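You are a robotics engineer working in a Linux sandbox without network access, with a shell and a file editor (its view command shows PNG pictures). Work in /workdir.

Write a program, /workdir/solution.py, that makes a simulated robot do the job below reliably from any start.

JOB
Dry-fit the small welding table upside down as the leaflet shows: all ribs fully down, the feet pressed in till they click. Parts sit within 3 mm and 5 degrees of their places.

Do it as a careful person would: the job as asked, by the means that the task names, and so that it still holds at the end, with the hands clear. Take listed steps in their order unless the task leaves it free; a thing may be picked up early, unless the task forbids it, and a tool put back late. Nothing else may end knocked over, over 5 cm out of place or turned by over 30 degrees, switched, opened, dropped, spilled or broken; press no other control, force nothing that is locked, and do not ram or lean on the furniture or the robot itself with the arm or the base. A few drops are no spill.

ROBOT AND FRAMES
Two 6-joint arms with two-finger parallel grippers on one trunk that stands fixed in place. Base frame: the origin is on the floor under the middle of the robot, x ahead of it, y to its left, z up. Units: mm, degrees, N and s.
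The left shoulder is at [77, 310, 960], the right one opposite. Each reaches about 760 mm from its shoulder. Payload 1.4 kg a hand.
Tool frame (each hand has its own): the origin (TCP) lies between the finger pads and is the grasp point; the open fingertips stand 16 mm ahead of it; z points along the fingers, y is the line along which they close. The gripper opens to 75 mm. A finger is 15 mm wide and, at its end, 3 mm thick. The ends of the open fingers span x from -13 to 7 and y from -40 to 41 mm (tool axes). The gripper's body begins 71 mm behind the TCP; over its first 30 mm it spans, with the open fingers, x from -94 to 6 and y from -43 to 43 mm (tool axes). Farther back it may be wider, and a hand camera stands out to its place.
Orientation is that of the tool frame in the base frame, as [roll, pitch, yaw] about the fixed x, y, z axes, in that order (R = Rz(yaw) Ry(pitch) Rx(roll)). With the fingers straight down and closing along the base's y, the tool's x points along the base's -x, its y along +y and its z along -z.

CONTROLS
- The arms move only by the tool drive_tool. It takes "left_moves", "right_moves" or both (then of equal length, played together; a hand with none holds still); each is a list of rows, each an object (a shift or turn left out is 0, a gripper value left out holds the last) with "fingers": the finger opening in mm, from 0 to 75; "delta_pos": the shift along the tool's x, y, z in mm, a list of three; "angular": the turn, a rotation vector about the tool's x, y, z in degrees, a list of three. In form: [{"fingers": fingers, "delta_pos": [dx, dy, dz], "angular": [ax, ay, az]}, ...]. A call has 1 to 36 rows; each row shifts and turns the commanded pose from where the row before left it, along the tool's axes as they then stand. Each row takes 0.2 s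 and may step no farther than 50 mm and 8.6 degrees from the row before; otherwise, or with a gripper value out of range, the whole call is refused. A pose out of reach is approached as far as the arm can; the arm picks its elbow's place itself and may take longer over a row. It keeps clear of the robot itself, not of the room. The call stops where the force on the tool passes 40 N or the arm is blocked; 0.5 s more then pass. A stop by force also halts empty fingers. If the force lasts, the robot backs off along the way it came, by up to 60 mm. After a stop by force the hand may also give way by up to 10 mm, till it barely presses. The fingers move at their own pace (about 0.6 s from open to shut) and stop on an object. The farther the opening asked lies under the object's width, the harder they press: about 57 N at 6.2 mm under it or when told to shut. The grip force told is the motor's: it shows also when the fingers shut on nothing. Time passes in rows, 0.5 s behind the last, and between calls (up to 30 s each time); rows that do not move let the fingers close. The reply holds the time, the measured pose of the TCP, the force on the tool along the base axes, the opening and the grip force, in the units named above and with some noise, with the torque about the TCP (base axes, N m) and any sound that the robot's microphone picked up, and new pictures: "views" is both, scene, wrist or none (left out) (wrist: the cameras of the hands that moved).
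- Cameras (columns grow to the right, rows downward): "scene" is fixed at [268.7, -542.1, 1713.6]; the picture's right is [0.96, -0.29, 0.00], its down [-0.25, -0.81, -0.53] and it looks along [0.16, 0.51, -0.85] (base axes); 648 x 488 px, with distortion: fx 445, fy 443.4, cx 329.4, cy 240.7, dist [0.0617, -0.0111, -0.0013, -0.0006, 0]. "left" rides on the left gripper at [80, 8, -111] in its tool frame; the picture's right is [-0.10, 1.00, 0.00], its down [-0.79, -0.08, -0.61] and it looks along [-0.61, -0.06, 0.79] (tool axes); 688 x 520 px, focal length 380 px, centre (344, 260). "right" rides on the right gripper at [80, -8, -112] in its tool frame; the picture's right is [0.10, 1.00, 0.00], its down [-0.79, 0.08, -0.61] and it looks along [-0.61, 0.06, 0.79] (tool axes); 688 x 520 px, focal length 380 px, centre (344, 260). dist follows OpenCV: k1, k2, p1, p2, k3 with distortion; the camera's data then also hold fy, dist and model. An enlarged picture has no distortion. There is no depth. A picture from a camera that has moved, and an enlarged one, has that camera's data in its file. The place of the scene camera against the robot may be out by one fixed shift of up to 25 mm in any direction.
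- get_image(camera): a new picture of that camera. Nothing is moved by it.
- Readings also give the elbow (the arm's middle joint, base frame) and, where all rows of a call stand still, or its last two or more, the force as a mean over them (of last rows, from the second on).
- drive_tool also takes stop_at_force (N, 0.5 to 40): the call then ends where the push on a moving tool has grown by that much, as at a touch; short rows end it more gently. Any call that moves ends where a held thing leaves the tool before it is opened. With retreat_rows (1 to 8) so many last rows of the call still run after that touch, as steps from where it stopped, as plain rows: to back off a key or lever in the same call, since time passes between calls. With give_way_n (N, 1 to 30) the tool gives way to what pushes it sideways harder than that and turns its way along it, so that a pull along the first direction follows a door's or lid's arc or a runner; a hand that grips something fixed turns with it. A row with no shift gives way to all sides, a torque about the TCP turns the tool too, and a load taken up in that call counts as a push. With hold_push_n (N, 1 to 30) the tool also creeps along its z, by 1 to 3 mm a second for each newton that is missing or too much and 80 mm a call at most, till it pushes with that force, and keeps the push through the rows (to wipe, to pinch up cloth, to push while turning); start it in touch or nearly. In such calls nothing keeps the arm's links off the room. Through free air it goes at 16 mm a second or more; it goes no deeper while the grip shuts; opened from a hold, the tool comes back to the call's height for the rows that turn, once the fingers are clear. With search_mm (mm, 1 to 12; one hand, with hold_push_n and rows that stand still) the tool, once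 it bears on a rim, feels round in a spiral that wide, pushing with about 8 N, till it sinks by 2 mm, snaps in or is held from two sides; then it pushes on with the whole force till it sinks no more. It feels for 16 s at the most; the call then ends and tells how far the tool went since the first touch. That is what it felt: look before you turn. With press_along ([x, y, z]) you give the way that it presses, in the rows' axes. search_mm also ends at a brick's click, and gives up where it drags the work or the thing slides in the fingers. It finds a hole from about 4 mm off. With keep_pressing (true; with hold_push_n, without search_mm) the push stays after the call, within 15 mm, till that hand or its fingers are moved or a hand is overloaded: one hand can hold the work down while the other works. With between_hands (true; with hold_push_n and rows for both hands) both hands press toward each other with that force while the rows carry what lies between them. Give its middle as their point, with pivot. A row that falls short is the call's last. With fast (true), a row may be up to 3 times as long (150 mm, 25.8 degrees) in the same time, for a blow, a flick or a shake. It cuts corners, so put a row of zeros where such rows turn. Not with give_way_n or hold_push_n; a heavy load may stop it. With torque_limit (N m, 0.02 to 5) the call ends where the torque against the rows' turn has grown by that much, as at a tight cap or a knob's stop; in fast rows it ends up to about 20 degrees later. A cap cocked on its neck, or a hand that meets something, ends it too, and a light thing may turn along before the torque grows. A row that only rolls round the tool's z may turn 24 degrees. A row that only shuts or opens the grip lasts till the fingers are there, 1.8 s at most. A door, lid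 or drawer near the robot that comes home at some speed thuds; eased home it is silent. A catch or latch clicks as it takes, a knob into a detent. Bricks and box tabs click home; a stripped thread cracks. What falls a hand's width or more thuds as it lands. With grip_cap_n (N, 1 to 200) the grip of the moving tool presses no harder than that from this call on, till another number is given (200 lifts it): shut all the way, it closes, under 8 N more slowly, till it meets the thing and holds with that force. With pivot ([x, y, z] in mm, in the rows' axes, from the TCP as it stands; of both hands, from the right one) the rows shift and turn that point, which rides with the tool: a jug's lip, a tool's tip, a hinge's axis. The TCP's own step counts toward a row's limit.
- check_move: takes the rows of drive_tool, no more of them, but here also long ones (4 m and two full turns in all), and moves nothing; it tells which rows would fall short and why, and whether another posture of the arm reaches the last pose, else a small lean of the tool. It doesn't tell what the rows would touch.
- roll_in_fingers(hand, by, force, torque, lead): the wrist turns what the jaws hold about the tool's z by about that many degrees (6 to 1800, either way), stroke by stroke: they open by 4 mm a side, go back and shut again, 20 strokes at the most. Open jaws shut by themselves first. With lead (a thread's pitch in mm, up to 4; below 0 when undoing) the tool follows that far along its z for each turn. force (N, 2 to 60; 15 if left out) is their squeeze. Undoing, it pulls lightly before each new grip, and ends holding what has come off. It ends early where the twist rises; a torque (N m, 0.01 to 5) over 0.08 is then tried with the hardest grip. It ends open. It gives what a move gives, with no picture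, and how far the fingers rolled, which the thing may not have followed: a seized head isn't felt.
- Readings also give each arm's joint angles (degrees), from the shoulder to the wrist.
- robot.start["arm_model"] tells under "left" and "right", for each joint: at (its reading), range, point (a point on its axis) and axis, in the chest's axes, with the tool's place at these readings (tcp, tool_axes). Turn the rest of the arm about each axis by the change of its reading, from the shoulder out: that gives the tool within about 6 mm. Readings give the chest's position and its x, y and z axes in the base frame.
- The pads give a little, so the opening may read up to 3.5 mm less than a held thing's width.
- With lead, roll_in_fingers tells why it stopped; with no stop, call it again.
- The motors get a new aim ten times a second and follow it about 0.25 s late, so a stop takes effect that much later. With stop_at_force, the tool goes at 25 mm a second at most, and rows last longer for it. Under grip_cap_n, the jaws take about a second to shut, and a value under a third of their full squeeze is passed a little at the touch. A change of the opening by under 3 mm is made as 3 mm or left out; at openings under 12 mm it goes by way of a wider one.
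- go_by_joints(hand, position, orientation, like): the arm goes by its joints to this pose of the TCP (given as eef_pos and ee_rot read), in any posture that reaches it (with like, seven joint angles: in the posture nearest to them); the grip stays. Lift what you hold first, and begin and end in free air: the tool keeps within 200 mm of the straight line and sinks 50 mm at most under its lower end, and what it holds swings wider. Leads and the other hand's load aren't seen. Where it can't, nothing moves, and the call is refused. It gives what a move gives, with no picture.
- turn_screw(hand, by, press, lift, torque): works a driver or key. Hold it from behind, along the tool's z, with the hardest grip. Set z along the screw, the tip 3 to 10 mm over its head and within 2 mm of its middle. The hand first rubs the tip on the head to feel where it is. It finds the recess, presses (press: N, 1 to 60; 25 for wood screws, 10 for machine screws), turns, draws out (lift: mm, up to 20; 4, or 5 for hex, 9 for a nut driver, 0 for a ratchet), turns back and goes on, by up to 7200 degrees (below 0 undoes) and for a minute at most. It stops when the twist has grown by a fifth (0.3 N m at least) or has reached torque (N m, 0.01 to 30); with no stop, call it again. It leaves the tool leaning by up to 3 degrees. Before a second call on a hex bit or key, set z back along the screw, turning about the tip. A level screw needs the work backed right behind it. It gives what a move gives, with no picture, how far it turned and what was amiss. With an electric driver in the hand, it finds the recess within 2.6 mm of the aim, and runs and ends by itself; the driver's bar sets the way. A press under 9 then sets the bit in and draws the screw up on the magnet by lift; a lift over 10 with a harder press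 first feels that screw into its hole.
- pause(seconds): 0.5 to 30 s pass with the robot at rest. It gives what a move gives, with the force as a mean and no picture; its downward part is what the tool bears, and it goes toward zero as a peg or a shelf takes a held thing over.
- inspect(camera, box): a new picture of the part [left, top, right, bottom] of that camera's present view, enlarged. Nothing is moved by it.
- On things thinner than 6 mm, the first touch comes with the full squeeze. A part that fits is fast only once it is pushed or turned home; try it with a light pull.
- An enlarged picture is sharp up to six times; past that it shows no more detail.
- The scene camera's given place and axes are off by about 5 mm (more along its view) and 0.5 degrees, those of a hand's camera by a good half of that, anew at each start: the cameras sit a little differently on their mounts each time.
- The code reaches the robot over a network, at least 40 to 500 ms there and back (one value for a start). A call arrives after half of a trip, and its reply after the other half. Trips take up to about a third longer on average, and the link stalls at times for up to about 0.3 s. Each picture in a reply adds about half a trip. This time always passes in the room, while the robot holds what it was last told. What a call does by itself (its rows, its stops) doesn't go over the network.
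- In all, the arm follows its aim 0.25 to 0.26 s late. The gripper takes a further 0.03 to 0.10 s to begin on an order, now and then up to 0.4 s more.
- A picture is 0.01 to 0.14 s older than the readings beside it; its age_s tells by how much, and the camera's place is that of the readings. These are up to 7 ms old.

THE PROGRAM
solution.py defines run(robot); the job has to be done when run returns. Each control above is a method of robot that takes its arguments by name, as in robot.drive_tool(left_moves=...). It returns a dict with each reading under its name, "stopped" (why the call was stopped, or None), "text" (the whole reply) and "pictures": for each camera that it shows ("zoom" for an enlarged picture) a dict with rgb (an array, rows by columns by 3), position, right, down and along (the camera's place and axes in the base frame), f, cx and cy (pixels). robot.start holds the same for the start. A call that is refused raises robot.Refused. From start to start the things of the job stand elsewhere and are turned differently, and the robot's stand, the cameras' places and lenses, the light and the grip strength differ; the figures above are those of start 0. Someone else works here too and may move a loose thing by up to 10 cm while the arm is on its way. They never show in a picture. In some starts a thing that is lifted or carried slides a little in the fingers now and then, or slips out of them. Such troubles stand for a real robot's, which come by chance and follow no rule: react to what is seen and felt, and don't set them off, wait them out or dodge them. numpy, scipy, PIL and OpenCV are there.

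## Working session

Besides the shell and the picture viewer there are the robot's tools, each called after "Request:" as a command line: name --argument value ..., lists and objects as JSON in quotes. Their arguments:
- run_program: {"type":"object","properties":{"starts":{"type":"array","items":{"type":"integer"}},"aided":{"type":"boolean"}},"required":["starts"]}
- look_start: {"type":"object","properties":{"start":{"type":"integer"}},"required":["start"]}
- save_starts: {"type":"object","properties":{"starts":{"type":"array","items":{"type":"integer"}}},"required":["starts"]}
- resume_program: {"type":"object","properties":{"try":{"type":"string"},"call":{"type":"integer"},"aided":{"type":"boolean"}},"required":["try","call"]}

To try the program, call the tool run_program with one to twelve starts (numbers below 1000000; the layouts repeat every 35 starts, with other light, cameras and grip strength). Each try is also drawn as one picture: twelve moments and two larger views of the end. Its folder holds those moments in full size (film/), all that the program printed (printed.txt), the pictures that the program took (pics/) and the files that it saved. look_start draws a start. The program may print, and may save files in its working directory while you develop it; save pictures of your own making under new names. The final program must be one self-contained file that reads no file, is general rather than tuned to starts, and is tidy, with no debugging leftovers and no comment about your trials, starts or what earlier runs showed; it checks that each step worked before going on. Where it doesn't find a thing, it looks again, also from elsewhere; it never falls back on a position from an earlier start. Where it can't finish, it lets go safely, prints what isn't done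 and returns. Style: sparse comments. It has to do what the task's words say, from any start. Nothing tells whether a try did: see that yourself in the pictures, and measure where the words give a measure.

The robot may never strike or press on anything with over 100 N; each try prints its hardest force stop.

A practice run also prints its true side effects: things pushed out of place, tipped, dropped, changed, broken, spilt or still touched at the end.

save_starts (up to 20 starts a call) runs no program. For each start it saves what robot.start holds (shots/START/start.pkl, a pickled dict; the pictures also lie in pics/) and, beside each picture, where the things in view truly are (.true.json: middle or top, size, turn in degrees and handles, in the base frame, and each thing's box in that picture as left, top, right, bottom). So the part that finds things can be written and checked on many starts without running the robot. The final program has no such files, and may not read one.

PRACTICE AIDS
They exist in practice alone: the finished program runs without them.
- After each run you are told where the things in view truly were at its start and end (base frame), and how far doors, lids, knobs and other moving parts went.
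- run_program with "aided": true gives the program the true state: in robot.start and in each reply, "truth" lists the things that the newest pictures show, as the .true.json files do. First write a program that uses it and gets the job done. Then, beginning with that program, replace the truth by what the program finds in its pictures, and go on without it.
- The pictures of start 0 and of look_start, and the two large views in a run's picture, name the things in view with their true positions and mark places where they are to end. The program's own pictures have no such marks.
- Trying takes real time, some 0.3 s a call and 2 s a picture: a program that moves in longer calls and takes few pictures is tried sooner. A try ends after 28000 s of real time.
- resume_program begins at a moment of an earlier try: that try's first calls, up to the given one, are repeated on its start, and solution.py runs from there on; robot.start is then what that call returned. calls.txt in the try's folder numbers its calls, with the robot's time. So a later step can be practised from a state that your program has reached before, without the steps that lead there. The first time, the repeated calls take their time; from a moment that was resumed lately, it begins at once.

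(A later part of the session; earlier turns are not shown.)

```bash
cd /workdir; cat conf.json; wc -l src/*.py; cat build.sh; cat t79.py
```

```text
{"most":12,"exp":"/workdir/src/exp_flip.py","p":{"long":0.12,"cross":0.08,"leg":0.25,"foot":0.15}}
   289 src/arm.py
    34 src/exp.py
    34 src/exp_drop.py
    31 src/exp_end.py
    43 src/exp_enter.py
    20 src/exp_flip.py
    11 src/exp_old.py
    29 src/exp_slip.py
    20 src/exp_zoom.py
   210 src/find.py
   264 src/fit.py
   613 src/job.py
   134 src/kin.py
    91 src/model.py
   357 src/plan.py
   221 src/scene.py
   102 src/shapes.py
   135 src/space.py
   112 src/tail.py
  2750 total
#!/bin/bash
# ./build.sh dev | final
cd /workdir/src; F="kin.py shapes.py fit.py model.py find.py space.py scene.py plan.py arm.py job.py"
if [ "$1" = final ]; then cat $F | grep -vE '^\s*(note|checkpoint)\(' > ../solution.py
else (echo "import os; os.environ['OPENBLAS_NUM_THREADS']='1'"; cat $F tail.py) > ../solution.py; fi
cd ..; python -m py_compile solution.py && wc -l solution.py
from dbg import *
n,s=42,111
print(sorted(int(os.path.basename(f)[:-4]) for f in glob.glob(rdir(n,s)+'/ck/*.pkl'))[:6])
j,_,p=restore(rdir(n,s)+'/ck/104.pkl'); print(p)
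views=views_of(j,n,s,range(30,36)); sc=j.scene
lost=sc.lost[0]; print(lost.middle, sc.plate.T[:3,3])
sc.learn_from(views,sc.plate)
known=sc.parts()
st=tumbled(showing(views,[Part('plate',lost.T)],[],6) or views,known,'leg',lost.T,40)
print(len(showing(views,[Part('plate',lost.T)],[],6)))
for T in st[:12]: print(np.round(apply(T,(0,0,-60))),np.round(T[:3,2],2))
print(sc.seek(views,lost,lost.T),NOTES[-2:])
```

```bash
cd /workdir; cat src/scene.py
```

```text
def yaw_of(T):
    return np.degrees(np.arctan2(T[1, 0], T[0, 0]))


def agreement(sets, parts=None, least=0.2):
    share, count = np.array([e.match(parts, least) for e in sets]).T
    return share @ count / max(count.sum(), 1e-6), count.sum()


def showing(views, parts, screens, most):
    """The views that show most of these parts."""
    seen = [Edges(v, parts, screens).weight.sum() for v in views]
    return [views[i] for i in np.argsort(seen)[::-1][:most] if seen[i] > 3]


def surprise(node):
    d = twist(inv(node.T0) @ node.T)
    return d @ np.linalg.solve(node.cov, d)


def overlap(a, b):
    """How deep two parts' bounding boxes lie in each other."""
    def depth(p, q):
        P = apply(inv(q.world) @ p.world, np.vstack([hull_balls(p.shape)[:, :3], p.shape.hull.mean(0)]))
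        return np.minimum(P - q.shape.hull[0], q.shape.hull[1] - P).min(1).max() + 2.5
    return max(depth(a, b), depth(b, a))


def openness(views, T, screens):
    """How well the views bear out that a leg's end at the pose T is open: it is then darker inside than on its rim."""
    P = apply(T @ spin(2, np.arange(0, 360, 90)), [(r, a, 0) for r in (13.8, 14.2, 9.5, 11.5) for a in range(-8, 9, 4)])
    total = 0.0
    for view in views:
        eye, uv = view.camera[:3, 3], view.project(P)
        facing = apply(inv(T), eye)[2] > 0.28 * np.linalg.norm(eye - T[:3, 3])
        if facing and view.shows(uv).all() and not hidden(P.reshape(-1, 3), eye, screens).any():
            rim, inside = cv2.remap(view.log, np.float32(uv), None, cv2.INTER_LINEAR).reshape(4, 2, -1).mean(-1).T
            total += np.clip(np.median(rim - inside) - 0.12, -0.1, 0.3)
    return total


END_OVER_END = frame((0, 0, -120)) @ FLIP


class Scene:
    def __init__(self):
        self.plate = None
        self.fitted, self.loose, self.lost, self.fixed = [], [], [], []

    def parts(self, without=()):
        return [p for p in [self.plate] + self.fitted + self.loose + self.fixed if p not in without]

    def inland(self, P):
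        """How far inside the bench's outline these points lie."""
        return self.mosaic.at(self.inside, P)

    def on_plate(self, part):
        return (np.abs(apply(inv(self.plate.T), part.middle)[:2]) < (150, 100)).all()

    def calibrate(self, views):
        """Finds the plate, and from its pictures each arm's errors."""
        arms = list(dict.fromkeys(v.arm for v in views))
        for T in Mosaic(views).plates():
            plate, before = Part('plate', T), [(a.theta, a.P, a.learnt_at) for a in arms]
            if all(self.learn_from([v for v in views if v.arm is arm], plate) >= 2 for arm in arms):
                left, right = (arm.base + arm.theta[6:9] for arm in arms)
                drift = frame(w=(0, 0, np.degrees(np.arctan2(right[0] - left[0], left[1] - right[1]))))
                drift[:2, 3] = (left + right - apply(drift, arms[0].base + arms[1].base))[:2] / 2
                for arm in arms:
                    arm.rebase(inv(drift))
                self.plate = Part('plate', inv(drift) @ T)
                for view in views:
                    view.arm.expect(view.tool, *view.tool.reading)
                return True
            for arm, state in zip(arms, before):
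                arm.theta, arm.P, arm.learnt_at = state
        return False

    def learn_from(self, views, plate):
        parts = [plate] + self.fitted

        def shown(view):
            view.arm.expect(view.tool, *view.tool.reading)
            return Edges(view, [plate], parts).weight.sum()

        used = []
        for view in 2 * sorted(views, key=shown, reverse=True):
            if view not in used and shown(view) >= 25:
                share, count = agreement(fit([view], parts, [view.tool]))
                if (share > 0.7 and count > 25 if used else share > 0.8 and count > 80) and surprise(view.tool) < 30:
                    view.arm.learn(view.tool)
                    used.append(view)
        for view in views:
            shown(view)
        return len(used)

    def find_plate(self, views):
        """Finds the plate anew, with what is on it; it may have been moved."""
        plate, before = self.plate, self.plate.T
        yaws = yaw_of(before) + np.arange(-45, 46, 1.5)
        grid = Grid(before[:2, 3] - 320, before[:2, 3] + 320, 2.0)
        found = guesses(grid, views, 'plate', frame((0, 0, before[2, 3])), yaws, 4)
        rated = []
        for T in [before] + [T for _, T in found]:
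            plate.expect(T, spread(3, 3, 0.01, 0.002, 0.002, 1.5))
            rated.append((self.confirm(plate, views, self.fitted), plate.T))
        plate.T = max(rated, key=lambda r: r[0])[1]
        used = [self.learn_from([v for v in views if v.arm is arm], plate) for arm in dict.fromkeys(v.arm for v in views)]
        note('find plate', np.array([r[0] for r in rated]) * 10, twist(inv(before) @ plate.T), used)
        if max(used) < 2:
            plate.T = before
        return max(used) >= 2

    def confirm(self, part, views, others, most=4):
        """Fits a part to the views that show it best; gives the share of its edges that they bear out."""
        parts = [part] + [p for p in others if p.parent is part]
        views = showing(views, parts, others + [part], most)
        return agreement(fit(views, parts, [part], others + [part]))[0] if views else 0.0

    def furnish(self, views):
        mosaic = Mosaic(views)
        self.mosaic, (self.inside, self.bare) = mosaic, mosaic.bench()
        leaflet = Part('leaflet', mosaic.leaflet(), spread(12, 25, 12, 1.5, 2, 2))
        self.confirm(leaflet, views, [])
        self.fixed = [leaflet]

    def gather(self, views, kind):
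        """Looks for those parts of a kind that have not been seen yet."""
        way, solid = KINDS[kind], [p for p in self.parts() if 'rack' not in p.kind]
        missing = way.count - sum(p.kind == kind for p in solid + self.lost)
        found, rated = [], []
        for score, T in guesses(BENCH_GRID, views, kind, *way.rests[0], 2 * missing + 6) if missing else ():
            part = Part(kind, T, way.doubt(T, 2))
            if score > way.least and all(overlap(part, p) < 3 for p in solid + [p for _, p in found]):
                found.append((score, part))
        for score, part in found:
            share = self.confirm(part, views, solid + [p for _, p in found[:missing] if p is not part])
            if share > 0.55:
                rated.append((score * min(share, 0.72) ** 2, part))
        for _, part in sorted(rated, key=lambda r: -r[0]):
            if missing and all(overlap(part, p) < 3 for p in self.loose):
                self.loose.append(part)
                missing -= 1
        note('gather', kind, missing, np.array(sorted((r[0] * 100 for r in rated), reverse=True)))

    def lose(self, part):
        self.loose = [p for p in self.loose if p is not part]
        part.T, part.parent, part.searches = part.world, None, 0
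        self.lost.append(part)

    def review(self, views):
        """Fits the loose parts to these views; one that they should show but do not counts as lost."""
        for part in list(self.loose):
            T, others = part.T, self.parts([part])
            if sum(Edges(v, [part], others + [part]).weight.sum() for v in views) > 100:
                part.expect(T, KINDS[part.kind].doubt(T, 1.5))
                share = self.confirm(part, views, others, 6)
                note('review', part.kind, share, twist(inv(T) @ part.T))
                if share < 0.68:
                    part.T = T
                if share < 0.45:
                    self.lose(part)

    def empty(self, place):
        return not any(np.allclose(p.T[:3, 3], place[:3, 3], atol=3) for p in self.fitted)

    def seek(self, views, lost, near):
        """Looks for a lost part: upright anywhere in view, in one of its places, or any way up close to the pose near."""
        known, shape, way, rng = self.parts(), lost.shape, KINDS[lost.kind], np.random.default_rng(0)
        fresh = {view: unexplained(view, known) for view in views}
        middle, size = frame(shape.hull.mean(0)), np.ptp(shape.hull, axis=0)
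        swing = np.array([np.degrees(5 / np.delete(size, i).max()) for i in range(3)])
        solid = [p for p in known if p.kind not in ('leaflet', 'long', 'cross') or p.parent]
        places = [self.plate.T @ place for place in way.places if self.empty(place)]

        def sunk(T):
            """How many of the part's points lie within other things; racks and the plate have slots for an upright rib."""
            if any(np.linalg.norm((T - place)[:2, 3]) < 3 and abs(T[2, 2]) > 0.99 for place in places):
                return 0
            space = Space([p for p in solid if p.kind in KINDS or not way.rib or T[2, 2] < 0.97], exact=True)
            return (space.clearance(apply(T, shape.pieces[:, :3])[:, None], np.zeros(1), BENCH - 2) < -1).sum()

        def rated(T):
            """How much more of the pictures a pose explains, and the share of its edges that they bear out."""
            part = Part(lost.kind, T, pivoting(middle, spread(2.5, 2.5, 2.5, *swing)))
            best = showing(views, [part], known + [part], 6) if len(views) > 6 else views
            sets, gain = fit(best or views[:1], [part], [part], known + [part]), 0
            for edges in sets:
                new = fresh[edges.view][tuple(edges.uv[:, ::-1].astype(int).T)]
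                gain += edges.weight @ np.minimum(2.2 * edges.support() - 1.1, new)
            return gain - 10 * sunk(part.T), agreement(sets)[0], part.T

        patch = Part('plate', frame((*(near @ middle)[:2, 3], BENCH)))
        starts = tumbled(showing(views, [patch], [], 6) or views, known, lost.kind, near, 40)
        starts += [T for rest in way.rests for _, T in guesses(BENCH_GRID, views, lost.kind, *rest, 10)]
        starts += [shifted(T, z * UP) for T in places for z in np.arange(0, way.depth + 3, 6)]
        found = [rated(T) for T in starts]
        flips = [frame(w=90 * n * axis) for axis in np.eye(3) for n in ((1, 2, 3) if lost.kind == 'foot' else (2,))]
        for _ in range(3):
            for *_, T in sorted(found, key=lambda f: -f[0])[:3]:
                moves = flips + [frame(rng.normal(size=3) * 4, rng.normal(size=3) * swing * 2) for _ in range(6)]
                found += [rated(T @ middle @ move @ inv(middle)) for move in moves]
        gain, share, T = max(found, key=lambda f: f[0])
        note('SEEK', lost.kind, gain, share, sunk(T), apply(T, middle[:3, 3]), np.degrees(np.arccos(T[2, 2])))
        if share > 0.64 and gain > 30:
            ends = (T, T @ END_OVER_END) if lost.kind == 'leg' else (T,)
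            lost.T = max(ends, key=lambda end: openness(views, end, known) + end[2, 2] / 100)
            note('ends', np.array([openness(views, end, known) for end in ends]) * 10, lost.T[:3, 2] * 10) if len(ends) > 1 else 0
            self.lost.remove(lost)
            self.loose.append(lost)
        return lost in self.loose

    def add_racks(self):
        for kind in ('long', 'cross'):
            ribs = np.array([p.T for p in self.loose if p.kind == kind])
            if not len(ribs) or any(p.kind == kind + ' rack' for p in self.fixed):
                continue
            yaw = np.median([yaw_of(T) for T in ribs])
            self.fixed.append(Part(kind + ' rack', frame((*ribs[:, :2, 3].mean(0), BENCH), (0, 0, yaw))))
```

```bash
cd /workdir; cat src/job.py
```

```text
NAMES = {'long': 'long rib', 'cross': 'cross rib', 'leg': 'leg', 'foot': 'foot'}
SURVEY = [(330, 130, -35, 12), (400, 200, -100, 10), (190, 60, -10, 0), (300, -20, 35, 12), (430, 250, 0, 28),
          (450, 480, -60, 15), (320, 330, 0, 15), (300, 300, 75, 5), (200, 520, -10, 10), (150, 330, 0, 0)]


def level(T):
    return frame(T[:3, 3], (0, 0, yaw_of(T)))


class Job:
    def __init__(self, robot):
        self.robot, self.scene = robot, Scene()
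        self.arms = [Arm(robot, hand) for hand in ('left', 'right')]
        self.arms[0].partner, self.arms[1].partner = self.arms[::-1]
        self.busy, self.placed_at, self.setbacks, self.hitch = None, np.eye(4), 0, 'parts were lost'

    # Moving about

    @staticmethod
    def parking(arm):
        return down((360, arm.side * 390, 1000) if arm.held else (270, arm.side * 430, 1005), 0, 10)

    def reach(self, arm, T, fingers=None, settle=False):
        """Takes the tool to a pose if there is a free way."""
        held = arm.held and (arm.held.shape, arm.held.T)
        space = Space(self.scene.parts(), arm.partner.balls())
        height = 55 if held and arm.held.kind == 'foot' else 135
        for _ in range(2):
            way = route(arm, space, arm.joints_for(T), max(arm.gap, fingers or 0), held, self.scene.inland, height)
            note('go', arm.hand, way and len(way[0]), way and way[1].min())
            if not way or arm.travel(*way, fingers, settle):
                return bool(way)
            if arm.bumped:
                break
        raise Trouble('the arm was stopped on its way')

    def park(self, arm):
        """The other arm may have to go first."""
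        for each in (arm, arm.partner, arm):
            if self.reach(each, self.parking(each), None if each.held else 0) and each is arm:
                return
        arm.line(arm.tool.T @ BACK if not arm.held else shifted(arm.tool.T, APPROACH * UP))
        raise Trouble('no free way')

    def go(self, arm, T, fingers=None, settle=False):
        if not self.reach(arm, T, fingers, settle):
            self.park(arm.partner)
            if not self.reach(arm, T, fingers, settle):
                raise Trouble('no free way')

    def make_room(self, arm, poses):
        """Parks the other arm if it is at work, or near any of these tool poses."""
        other, poses = arm.partner, np.array(poses)
        balls = arm_balls(arm, arm.aim(poses), poses, 50, arm.held and (arm.held.shape, arm.held.T))
        if other is self.busy or Space([], other.balls()).clearance(*balls, 0).min() < 25:
            self.park(other)
        self.busy = arm

    def watch(self, holder, pose, elsewhere=False):
        """Has the other arm look from the side at the place that a held part is going to."""
        arm = holder.partner
        centre, view = self.scene.plate.T[:3, 3], arm.sample
        poses = np.array([down(centre + rotm((0, 0, bearing)) @ (away, 0, up), bearing + 180 + aside, lean)
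                          for bearing in arm.side * np.arange(70, 151, 16) for away in (260, 310) for up in (190, 240)
                          for aside in (-30, 0, 30) for lean in (0, 15, 30)])
        poses = np.vstack([poses[arm.room(arm.aim(poses)) > 8], arm.tool.T[None]])
        free = np.ones(len(poses), bool)
        for T in (holder.tool.T, pose @ inv(holder.held.T)):
            space = Space(self.scene.parts(), arm_balls(holder, holder.aim(T), T, 50, (holder.held.shape, holder.held.T)))
            free &= space.around(arm, arm.aim(poses), poses, 0) > 30
        cameras = poses @ arm.mount
        points = [apply(pose, hull_balls(holder.held.shape)[::4, :3]) + z * UP for z in (0, 70)]
        points = np.vstack(points + [apply(self.scene.plate.T, SHAPES['plate'].pieces[::8, :3])])
        seen = view.shows(view.pixels(apply(np.linalg.inv(cameras), points)), 12).mean(1)
        ray = pose[:3, 3] - cameras[:, :3, 3]
        side_on = np.abs(ray @ holder.tool.T[:3, 1]) / np.linalg.norm(ray, axis=1)
        score = np.where(free, 3 * seen + side_on - np.linalg.norm(ray, axis=1) / 600, -9)
        score[-1] += 0.25
        score -= elsewhere * (np.linalg.norm(ray - ray[-1], axis=1) < 110)
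        for i in np.argsort(-score)[:4]:
            note('watch', score[i], seen[i], side_on[i], poses[i, :3, 3])
            if i == len(poses) - 1 or free[i] and self.reach(arm, poses[i], 0, settle=True):
                break

    # Seeing

    @staticmethod
    def outlook(arm, x, y, yaw, lean):
        """A tool pose high over the bench that has the camera as near above a place as the arm can bring it."""
        T = down((0, 0, 980), yaw, lean)
        T[:2, 3] = (x, y) - apply(T, arm.mount[:3, 3])[:2]
        while arm.room(arm.aim(T)) < 4:
            T[:2, 3] += 0.02 * (arm.base[:2] + (200, 0) - T[:2, 3])
        return T

    def tour(self, arm, shift=0):
        """Pictures of one arm's side of the bench, the first of them with open fingers."""
        arm.grip(75)
        shots = [(arm.picture(), arm.tool.reading, arm.gap)]
        for x, y, yaw, lean in SURVEY:
            arm.swing(self.outlook(arm, x + shift, arm.side * (y + shift), arm.side * (yaw - shift / 2), lean), 0)
            shots.append((arm.picture(), arm.tool.reading, arm.gap))
        arm.swing(self.parking(arm))
        return shots

    def circle(self, centre):
        """Pictures of one spot from several sides, taken by the nearer arm."""
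        arm, views = self.arms[int(centre[1] < 0)], []
        poses = np.array([down((0, 0, 0), yaw, lean) for yaw in range(-150, 151, 15) for lean in (-10, 0, 10, 20, 30)])
        rays = (poses @ arm.mount)[:, :3, :3] @ (0, -0.28, 0.96)
        poses = shifted(poses, centre - 290 * rays - (poses @ arm.mount)[:, :3, 3])
        self.park(arm.partner)
        q = arm.aim(poses)
        apart = np.where((arm.room(q) > 5) & (Space(self.scene.parts()).around(arm, q, poses, 0) > 25), 2 - rays[:, 2], 0)
        chosen = []
        while len(chosen) < 6 and apart.max() > 0.08:
            chosen.append(apart.argmax())
            apart = np.minimum(apart, np.linalg.norm(rays - rays[chosen[-1]], axis=1))
        for i in sorted(chosen):
            if self.reach(arm, poses[i], 0, settle=True):
                views.append(arm.view((arm.picture(), arm.tool.reading, arm.gap)))
        self.busy = arm
        return views

    def survey(self, shift):
        views = []
        for arm in self.arms:
            arm.swing(self.parking(arm))
        for arm in self.arms:
            shots = self.tour(arm, shift)
            shut = {**shots[1][0], 'rgb': np.median([s[0]['rgb'] for s in shots[1:6]], 0).astype(np.uint8)}
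            arm.mount = true_mount(arm.mount, [(shut, 0), (shots[0][0], 75)])
            views += [arm.view(shot) for shot in shots]
            arm.sample = views[-1]
        if not self.scene.calibrate(views):
            raise Trouble('the plate was not found')
        self.scene.furnish(views)
        for kind in KINDS:
            self.scene.gather(views, kind)
        self.scene.add_racks()
        for arm in self.arms:
            arm.expect(arm.tool, *arm.tool.reading)

    def look_again(self, shift):
        """Finds the plate anew and, with both hands free, the loose parts too."""
        scene, free = self.scene, [arm for arm in self.arms if not arm.held]
        for arm in self.arms:
            self.park(arm)
        views = [arm.view(shot) for arm in free for shot in self.tour(arm, shift)]
        if not scene.find_plate(views):
            raise Trouble('the plate was not found')
        for arm in free:
            arm.expect(arm.tool, *arm.tool.reading)
        if len(free) == 2:
            scene.review(views)
            for part in list(scene.lost):
                scene.seek(views, part, part.T)
            for kind in KINDS:
                scene.gather(views, kind)
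            scene.add_racks()

    def search(self, part):
        """Looks for a lost part from close by: where it last was, and on later searches round that place."""
        scene, n = self.scene, part.searches
        near = shifted(part.T, rotm((0, 0, 137 * n)) @ (-100 * (n > 0), 0, 0))
        part.searches += 1
        xy = apply(near, part.shape.hull.mean(0))[:2]
        below = [p.world[2, 3] for p in scene.fitted if p.kind == 'leg' and np.linalg.norm(p.middle[:2] - xy) < 25]
        views = self.circle(np.r_[xy, max(below, default=BENCH + 20)])
        if not views:
            raise Trouble('a part was not found')
        scene.learn_from(views, scene.plate)
        scene.review(views)
        if scene.seek(views, part, near):
            scene.review(views)
        elif n % 3 == 1:
            raise Trouble('a part was not found')

    def spot(self, arm, part):
        """Finds a loose part anew from close by."""
        T = part.T
        for rest, _ in KINDS[part.kind].rests:
            if abs(rest[2, 3] - T[2, 3]) < 3.5 and rest[2, :3] @ T[2, :3] > 0.995:
                T = shifted(T, (rest[2, 3] - T[2, 3]) * UP)
        part.expect(T, KINDS[part.kind].doubt(T, 2, 0))
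        views = [arm.view()]
        sets = fit(views, [part], [part], self.scene.parts())
        share, count = agreement(sets)
        note('spot', part.kind, share, count, agreement(sets, least=0.65)[0], twist(inv(T) @ part.T), sets, 'open' * (part.kind == 'leg') and ('open', openness(views, part.T, self.scene.parts()))[1])
        if share < 0.6 or count < 8 or agreement(sets, least=0.65)[0] < 0.2:
            part.T = T
            raise Lost(part)
        if part.kind == 'leg' and openness(views, part.T, self.scene.parts()) < -0.04:
            part.T = part.T @ END_OVER_END
            raise Snag('a leg stands on its open end')

    def sight_plate(self, arm, view, doubt=0.5):
        """Fits the hand and the plate, with all that is on it, to each other."""
        scene, plate = self.scene, self.scene.plate
        before, reading = plate.T, arm.tool.reading
        for shift in (doubt, 4 * doubt + 2):
            plate.expect(before, spread(shift, shift, 0.01, 0.002, 0.002, shift / 3))
            arm.expect(arm.tool, *reading)
            sets = fit([view], [plate] + scene.fitted, [arm.tool, plate], self.screens())
            share, count = agreement(sets)
            note('plate', share, count, surprise(arm.tool), twist(inv(arm.tool.T0) @ arm.tool.T), twist(inv(before) @ plate.T)[[0, 1, 5]], sets)
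            if share > 0.62 and count > 20 and surprise(arm.tool) < 60:
                arm.learn(arm.tool)
                return True
        plate.T = before
        arm.expect(arm.tool, *reading)
        return False

    def screens(self):
        return self.scene.parts() + [a.held for a in self.arms if a.held]

    def sight_held(self, arm, views):
        """Finds how the held part lies in the fingers; it may have slid."""
        part = arm.held
        T, cov = part.T, part.post + pivoting(inv(part.T), spread(0.6, 0.2, 0.6, 0.3, 0.6, 0.2))
        lengthwise = 20 if KINDS[part.kind].rib and len(views) > 1 else 0
        slide = pivoting(inv(T), spread(6, 0.3, 6, 0.5, 7, 0.5)) + spread(lengthwise, 0, 0, 0, 0, 0)
        outline, tries = Part(part.kind, np.eye(4), None, part, SHAPES.get('held ' + part.kind)), []
        for slid in (0, 1):
            part.expect(T, cov + slid * slide)
            sets = fit(views, [outline], [part], self.scene.parts() + [outline])
            share, count = agreement(sets)
            note('held', part.kind, share, count, twist(inv(T) @ part.T), np.sqrt(np.diag(part.post)), sets)
            tries.append((share * (count > 4) - 0.07 * slid, part.T, part.post))
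            if share > 0.93 and count > 4:
                break
        share, *found = max(tries, key=lambda t: t[0])
        part.expect(*(found if share > 0.6 else (T, cov)))
        return share > 0.6

    def sight(self, arm, pressed=False):
        """Finds the hand and what it holds against the plate, with the other hand's camera too."""
        scene, other = self.scene, arm.partner
        views = [arm.view(), other.view()]
        views[1].cover(*arm_balls(arm, arm.q, arm.tool.T, arm.gap))
        aside = self.sight_plate(other, views[1])
        if pressed:
            arm.tool.expect(arm.tool.T, arm.tool.cov + spread(2, 2, 2, 0.5, 0.5, 0.5))
            fit(views[:1], [scene.plate] + scene.fitted, [arm.tool], self.screens())
            note('pressed', twist(inv(arm.tool.T0) @ arm.tool.T))
        elif not self.sight_plate(arm, views[0]) and not aside:
            return False
        return self.sight_held(arm, views[:1 + aside])

    # Sliding the plate

    def grip_plate(self, arm, grasp, gap):
        """Sets the fingertips into two holes and pinches the web between them."""
        plate, tips = self.scene.plate, (1, 0, 13)
        for _ in range(4):
            arm.hold_still(shifted(plate.T @ grasp, 9 * UP), tips)
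            self.sight_plate(arm, arm.view())
            T = plate.T @ grasp
            arm.hold_still(shifted(T, 7 * UP), tips, 0.6)
            arm.line(T, step=2, settle=True)
            note('in holes', twist(inv(plate.T) @ arm.tool.T @ inv(grasp)))
            if (apply(arm.tool.T, tips) - apply(T, tips))[2] > 1.3:
                arm.bear(np.array([T] * 17), tips, circling(17, 2) - 2 * UP, 0, 0.8)
                note('circled', twist(inv(plate.T) @ arm.tool.T @ inv(grasp)))
            arm.bear(np.array([T] * 3), tips, -2 * UP)
            arm.grip(20)
            note('web', arm.gap, twist(inv(plate.T) @ arm.tool.T @ inv(grasp)))
            if gap - 16 < arm.gap < gap - 2:
                return
            arm.grip(gap - 3)
            arm.line(shifted(T, 15 * UP), step=3)
            arm.grip(gap)
        arm.line(shifted(T, 40 * UP))
        raise Trouble('the fingers missed the holes')

    def slide(self, arm, grasp, gap, target):
        plate = self.scene.plate
        self.make_room(arm, [plate.T @ grasp, target @ grasp])
        self.go(arm, shifted(plate.T @ grasp, 40 * UP), gap, settle=True)
        if not self.sight_plate(arm, arm.view()):
            raise Trouble('the plate is not where it was')
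        self.grip_plate(arm, grasp, gap)
        force, torque, tips = np.array([0, 0, -2.0]), 0.0, (1, 0, 13)
        for _ in range(45):
            left = twist(inv(plate.T) @ target)
            size = max(np.linalg.norm(left[:2]), 3 * abs(left[5]))
            if size < 6:
                break
            poses = between(plate.T, target, np.linspace(0, min(12 / size, 1), 4)[1:]) @ grasp
            arm.bear(poses, tips, force, torque)
            now = level(arm.tool.T @ inv(grasp))
            plate.T = shifted(now, (plate.T[2, 3] - now[2, 3]) * UP)
            force[:2] += 0.12 * (apply(poses[-1], tips) - apply(arm.tool.T, tips))[:2]
            force[:2] *= min(1, 22 / np.linalg.norm(force[:2]))
            torque = np.clip(torque + 0.08 * yaw_of(poses[-1] @ inv(arm.tool.T)), -2, 2)
            note('drag', twist(inv(plate.T) @ target)[[0, 1, 5]], force, torque, twist(inv(plate.T) @ arm.tool.T @ inv(grasp))[2:5], arm.gap)
< truncated lines 299-301 >
...ttle=True)
        if not self.sight_plate(arm, arm.view(), 3):
            raise Trouble('the plate is not where it was')

    # Picking and placing

    def take(self, hop):
        """From a pose short of the grasp, closes the fingers on a part."""
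        arm, part, way = hop.arm, hop.part, KINDS[hop.part.kind]
        T, tips, askew = hop.tool, (1, 0, 16), hop.skew * (0, 0, 0, 1, 1, 1) / 2
        arm.hold_still(T @ BACK, within=2)
        arm.line(T, step=5, settle=True)
        if apply(T, tips)[2] < BENCH + 4 + 6 * self.scene.on_plate(part):
            arm.bear(np.array([T] * 5), tips, -1.5 * UP, 0, 0.5)
        note('at grasp', twist(inv(T) @ arm.tool.T))
        arm.grip(0)
        note('gripped', arm.gap, twist(inv(T) @ arm.tool.T))
        if not max(0.85 * hop.width - 5, 1) < arm.gap < hop.width + 3.5 + np.linalg.norm(askew):
            arm.grip(hop.opening)
            arm.line(T @ BACK)
            raise Lost(part)
        off = twist(inv(arm.tool.T) @ T)
        play = spread(1.2, 0.6, 1.1, 0.7, 1.2, 0.6 if way.rib else 2)
        if hop.skew.any():
            play += np.outer(askew, askew) + 5 * spread(1, 0, 1, 1, 1, 1)
        part.parent, arm.held, arm.load = arm.tool, part, way.weight
        part.expect(frame(off[:3] * (1, 0, 1), off[3:] * (0, 1, 0) - askew[3:]) @ inv(hop.grasp), pivoting(hop.grasp, play))

    def pick(self, hop):
        arm, part, way = hop.arm, hop.part, KINDS[hop.part.kind]
        part.T = hop.source
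        self.make_room(arm, [hop.tool] + ([] if hop.final or hop.target is None else [hop.target @ hop.grasp]))
        self.go(arm, hop.tool @ BACK, hop.opening, settle=True)
        self.spot(arm, part)
        hop.source = level(part.T) if way.rib and part.T[2, 2] > 0.975 and abs(part.T[2, 0]) < 0.05 else part.T
        lift = max(way.lift, way.hover * self.scene.on_plate(part))
        self.take(hop)
        self.scene.loose.remove(part)
        arm.line(shifted(hop.tool, lift * UP), step=5)

    def stand_up(self, arm):
        """Sets the held part down upright, if need be by way of the other hand."""
        part, way = arm.held, KINDS[arm.held.kind]
        self.sight_held(arm, [arm.view()])
        station = station_for(self.scene, arm, way, inv(part.T))
        if station is None and self.hand_over(arm):
            arm = arm.partner
            station = station_for(self.scene, arm, way, inv(part.T))
        if station is None:
            self.lay_down(arm)
        else:
            self.set_down(arm, station)

    def hand_over(self, giver):
        """Passes a part to the other hand, which takes it by its top."""
        taker, part, way = giver.partner, giver.held, KINDS[giver.held.kind]
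        self.park(taker)
        pose, grasp = meeting(self.scene, giver, way, inv(part.T), giver.gap + 1) or (None, None)
        if pose is None or not self.reach(giver, pose @ inv(part.T), settle=True):
            return False
        self.sight_held(giver, [giver.view()])
        if not self.reach(taker, part.world @ grasp @ BACK, way.opening, settle=True):
            return False
        offered = Part(part.kind, part.world, pivoting(frame(part.shape.hull.mean(0)), spread(3, 3, 3, 1, 1, 1)))
        sets = fit([taker.view()], [offered], [offered])
        note('offered', agreement(sets), twist(inv(part.world) @ offered.T), sets)
        try:
            self.take(Hop(0, taker, part, offered.T if agreement(sets)[0] > 0.55 else part.world, grasp))
        except Lost:
            if giver.held:
                return False
            raise
        giver.held, giver.load = None, 0.0
        giver.grip(opening_for(giver.gap))
        giver.line(giver.tool.T @ BACK)
        self.park(giver)
        self.sight_held(taker, [taker.view()])
        return True

    def lay_down(self, arm):
        """Puts the held part on the bare bench, any way up."""
        for T in lay_bys(self.scene, arm):
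            if self.reach(arm, shifted(T, 30 * UP)):
                arm.line(T, step=4, settle=True)
                self.scene.lose(arm.let_go())
                arm.grip(min(round(arm.gap) + 20, 75))
                arm.line(shifted(T, 50 * UP))
                return
        raise Trouble('there is no room to set a part down')

    def release(self, arm, pose):
        T, part = pose @ inv(arm.held.T), arm.let_go()
        part.T = pose
        arm.line(T, settle=True)
        note('letting go', twist(inv(T) @ arm.tool.T))
        arm.grip(KINDS[part.kind].opening)
        arm.line(T @ BACK, step=6, settle=True)
        return part

    def set_down(self, arm, pose):
        seat = Seat(arm, Node(np.eye(4)), pose)
        self.go(arm, seat.tool(25), settle=True)
        self.sight_held(arm, [arm.view()])
        seat.land()
        self.scene.loose.append(self.release(arm, level(arm.held.world)))

    def insert(self, arm, place):
        part, scene, way = arm.held, self.scene, KINDS[arm.held.kind]
        seat, arm.clicked = Seat(arm, scene.plate, place), False
        under = [p for p in scene.fitted if np.linalg.norm(p.T[:2, 3] - place[:2, 3]) < 5]
        self.make_room(arm, [seat.tool(0), seat.tool(way.hover + 20)])
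        above = seat.tool(way.hover + 20)
        self.go(arm, above if arm.room(arm.joints_for(above)) > 6 else seat.tool(way.hover - 2), settle=True)
        for attempt in range(4):
            if attempt % 2 == 0:
                self.watch(arm, seat.pose(0), attempt > 0)
                part.post = part.post + spread(1, 0, 1, 0, 0.5, 0) * attempt
                if not self.sight(arm):
                    raise Trouble('the part or the plate is out of sight')
                if under:
                    self.check(arm, under)
            seat.poise(1.5)
            self.sight(arm)
            seat.poise(0.8)
            seat.enter()
            seat.lower(5 if part.kind == 'foot' else 2.5)
            self.sight(arm, pressed=True)
            note('seen', seat.offset())
            if seat.offset()[2] < way.home and not seat.astray():
                break
            seat.back_out()
        else:
            raise Snag('a part does not go in')
        part.latched = part.kind == 'foot' and arm.press(seat.tool(0), seat.tip)
        self.release(arm, seat.pose(0))
        part.T, part.parent = place, scene.plate
        scene.fitted.append(part)
        self.check(arm, [p for p in scene.fitted if p.kind == part.kind and not p.latched], part)

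    def press_home(self, foot):
        """Presses on a foot with shut fingers."""
        foot.presses += 1
        leans, tips = np.array([0, 12, 24, 36, 48]), (1, 0, 16)
        touches = spin(2, np.arange(0, 360, 15))[:, None] @ np.array([tips_down(lean, 0) for lean in leans])
        poses, space = stages(foot.world @ touches, 30), Space(self.scene.parts([foot]))
        cost = np.array([grasp_cost(arm, poses, space, 0) + (leans / 25) ** 2 for arm in self.arms])
        a, *best = np.unravel_index(cost.argmin(), cost.shape)
        arm, touch = self.arms[a], touches[tuple(best)]
        self.make_room(arm, [foot.world @ touch])
        self.go(arm, shifted(foot.world @ touch, 30 * UP), 0, settle=True)
        if not self.sight_plate(arm, arm.view()):
            raise Trouble('the plate is out of sight')
        T, arm.clicked = foot.world @ touch, False
        arm.hold_still(shifted(T, 8 * UP), tips)
        arm.line(T, step=2)
        foot.latched = arm.press(T, tips)
        arm.line(shifted(T, 30 * UP), step=4)

    def check(self, arm, parts, newest=None):
        """Looks whether these parts sit in their places on the plate."""
        views = [arm.view(), arm.partner.view()]
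        views[1].cover(*arm.balls())
        views = [view for view in views if self.sight_plate(view.arm, view)]
        if not views:
            raise Trouble('the plate is out of sight')
        sets = [Edges(view, self.scene.fitted, self.screens()) for view in views]
        for edges in sets:
            edges.search(6, 4)
        for part in parts:
            share, count = agreement(sets, [part])
            note(' sits', part.kind, share, count) if newest is None else 0
            if part is newest or share < 0.65 and count > 15:
                self.check_seat(part, views)

    def check_seat(self, part, views):
        """A part that is not in its place counts as loose again."""
        scene, place, shares = self.scene, part.T, []
        for rise, tilt, lean in ((0.3, 0.2, 0.5), (2, 0.6, 5)):
            part.expect(place, spread(0.4, 0.4, rise, tilt, tilt, 0.4) + leaning(lean) * (part.kind == 'long'))
            seen = fit(views, [part], [part], self.screens())
            off, (share, count) = twist(inv(place) @ part.T), agreement(seen)
            note('check', part.kind, rise == 2, share, count, off, seen)
            shares.append(share)
        near = np.abs(off[:3]).max() < 2.4 and np.abs(off[3:]).max() < 3.5
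        if count < 8 or max(shares) > 0.6 and (near or shares[0] > shares[1] - 0.08):
            part.T = place
            return
        scene.fitted.remove(part)
        part.T, part.parent = part.world, None
        scene.loose.append(part)
        raise Snag('a part is not fully down') if share > 0.6 else Trouble('a part has left its place')

    # The job

    def open_places(self):
        """The places that are still empty, in the leaflet's order and within each step from far to near."""
        plate = self.scene.plate.T if self.scene.plate else np.eye(4)
        return [(kind, place) for kind, slots in STEPS
                for place in sorted((KINDS[kind].places[i] for i in slots), key=lambda T: -(plate @ T)[0, 3])
                if self.scene.empty(place)]

    def unlatched(self, most=np.inf):
        """The feet that sit in their legs but have not clicked, after fewer presses than that."""
        return [p for p in self.scene.fitted if p.kind == 'foot' and not p.latched and p.presses < most]

    def bring_plate(self):
        """Slides the plate to where all its places are in reach, with any leg or foot in its way set aside first."""
        scene = self.scene
        plan = plan_slide(scene, self.arms)
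        for part in in_the_way(scene, plan[-1]) if plan else ():
            swept = apply(between(scene.plate.T, plan[-1], (0.5, 1)), scene.plate.shape.pieces[:, :3])
            hop = hop_aside(scene, self.arms, part, swept.reshape(-1, 3), 42)
            if hop is None:
                raise Trouble('a part is in the way')
            note('ASIDE', part.kind, hop.source[:3, 3], hop.target[:3, 3])
            self.pick(hop)
            self.set_down(hop.arm, hop.target)
        if plan:
            self.slide(*plan)
        self.placed_at = scene.plate.T

    def advance(self):
        scene = self.scene
        checkpoint(self)
        for arm in self.arms:
            if arm.held:
                return self.stand_up(arm)
        for foot in self.unlatched(3):
            return self.press_home(foot)
        for part in scene.lost:
            if part.searches < 2:
                return self.search(part)
        if not scene.fitted and len(scene.loose + scene.lost) < 18 and self.setbacks < 2:
            raise Trouble('a part was not found')
        if not scene.fitted and np.linalg.norm(scene.plate.T - self.placed_at) > 8:
            return self.bring_plate()
        kind, place = self.open_places()[0]
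        hop = self.choose(kind, scene.plate.T @ place)
        if hop is None:
            for part in scene.lost:
                if part.kind == kind and part.searches < 12:
                    return self.search(part)
            raise Trouble('a part or its place is out of reach')
        note('HOP', kind, hop.arm.hand, hop.final, hop.cost, hop.source[:3, 3], hop.target is not None and hop.target[:3, 3], twist(hop.grasp @ FLIP)[[0, 4]], hop.width, hop.skew[[1, 3, 5]])
        turned = inv(scene.plate.T) @ hop.target if hop.final else None
        hop.part.hops += 1
        try:
            self.pick(hop)
            if hop.final:
                self.insert(hop.arm, turned)
            elif hop.target is None:
                self.stand_up(hop.arm)
            else:
                self.set_down(hop.arm, hop.target)
        except Trouble as trouble:
            if not isinstance(trouble, Lost):
                KINDS[kind].avoid(hop.grasp)
            raise

    def choose(self, kind, goal):
        """The next hop. Parts that have fallen over or lie on the plate go first, as they may be in the way."""
        scene, arms, rng = self.scene, self.arms, np.random.default_rng(self.setbacks)
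        parts = [p for p in scene.loose if p.kind == kind and p.hops < 12]
        for group in [[p] for p in parts if scene.on_plate(p) or p.T[2, 2] < 0.95] + [parts] * bool(parts):
            points = np.array([goal[:3, 3]] + [p.middle for p in group])
            rescues = [partial(rescue_hop, scene, arms, part, rng) for part in group]
            for plan in [partial(next_hop, scene, arms, group, goal)] + rescues:
                hop = plan() or clearing_hop(scene, arms, plan, points)
                if hop:
                    return hop

    def assemble(self):
        doubtful = False
        while (self.open_places() or self.unlatched(3)) and self.setbacks < 20:
            try:
                shift = (0, -25, 25)[self.setbacks % 3]
                if self.scene.plate is None:
                    self.survey(shift)
                elif doubtful:
                    self.look_again(shift)
                doubtful = False
                self.advance()
            except Lost as lost:
                note('TROUBLE', 'Lost', lost.args[0].kind, traceback.extract_tb(lost.__traceback__)[2].name)
                self.scene.lose(*lost.args)
                self.setbacks += 1
            except (Trouble, ValueError, IndexError) as trouble:
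                note('TROUBLE', repr(trouble), traceback.extract_tb(trouble.__traceback__)[2:][:1], '' if isinstance(trouble, Trouble) else 'CRASH' + traceback.format_exc())
                note(self.setbacks > CONF.get('most', 6) and 1 / 0)
                self.setbacks, doubtful, self.hitch = self.setbacks + 1, not isinstance(trouble, Snag), trouble

    def finish(self):
        """Empties the hands, takes them clear and tells what is not done."""
        for arm in self.arms * 2 if self.scene.plate else ():
            with suppress(Trouble):
                if arm.held:
                    self.stand_up(arm)
                self.park(arm)
        left = Counter(kind for kind, _ in self.open_places())
        if left:
            print('Not fitted:', ', '.join(f'{count} x {NAMES[kind]}' for kind, count in left.items()), f'({self.hitch})')
        if self.unlatched():
            print('Feet that have not clicked:', len(self.unlatched()))
        elif not left:
            print('The table is dry-fitted.')


def run(robot):
    job = Job(robot)
    try:
        job.assemble()
    finally:
        job.finish()
```

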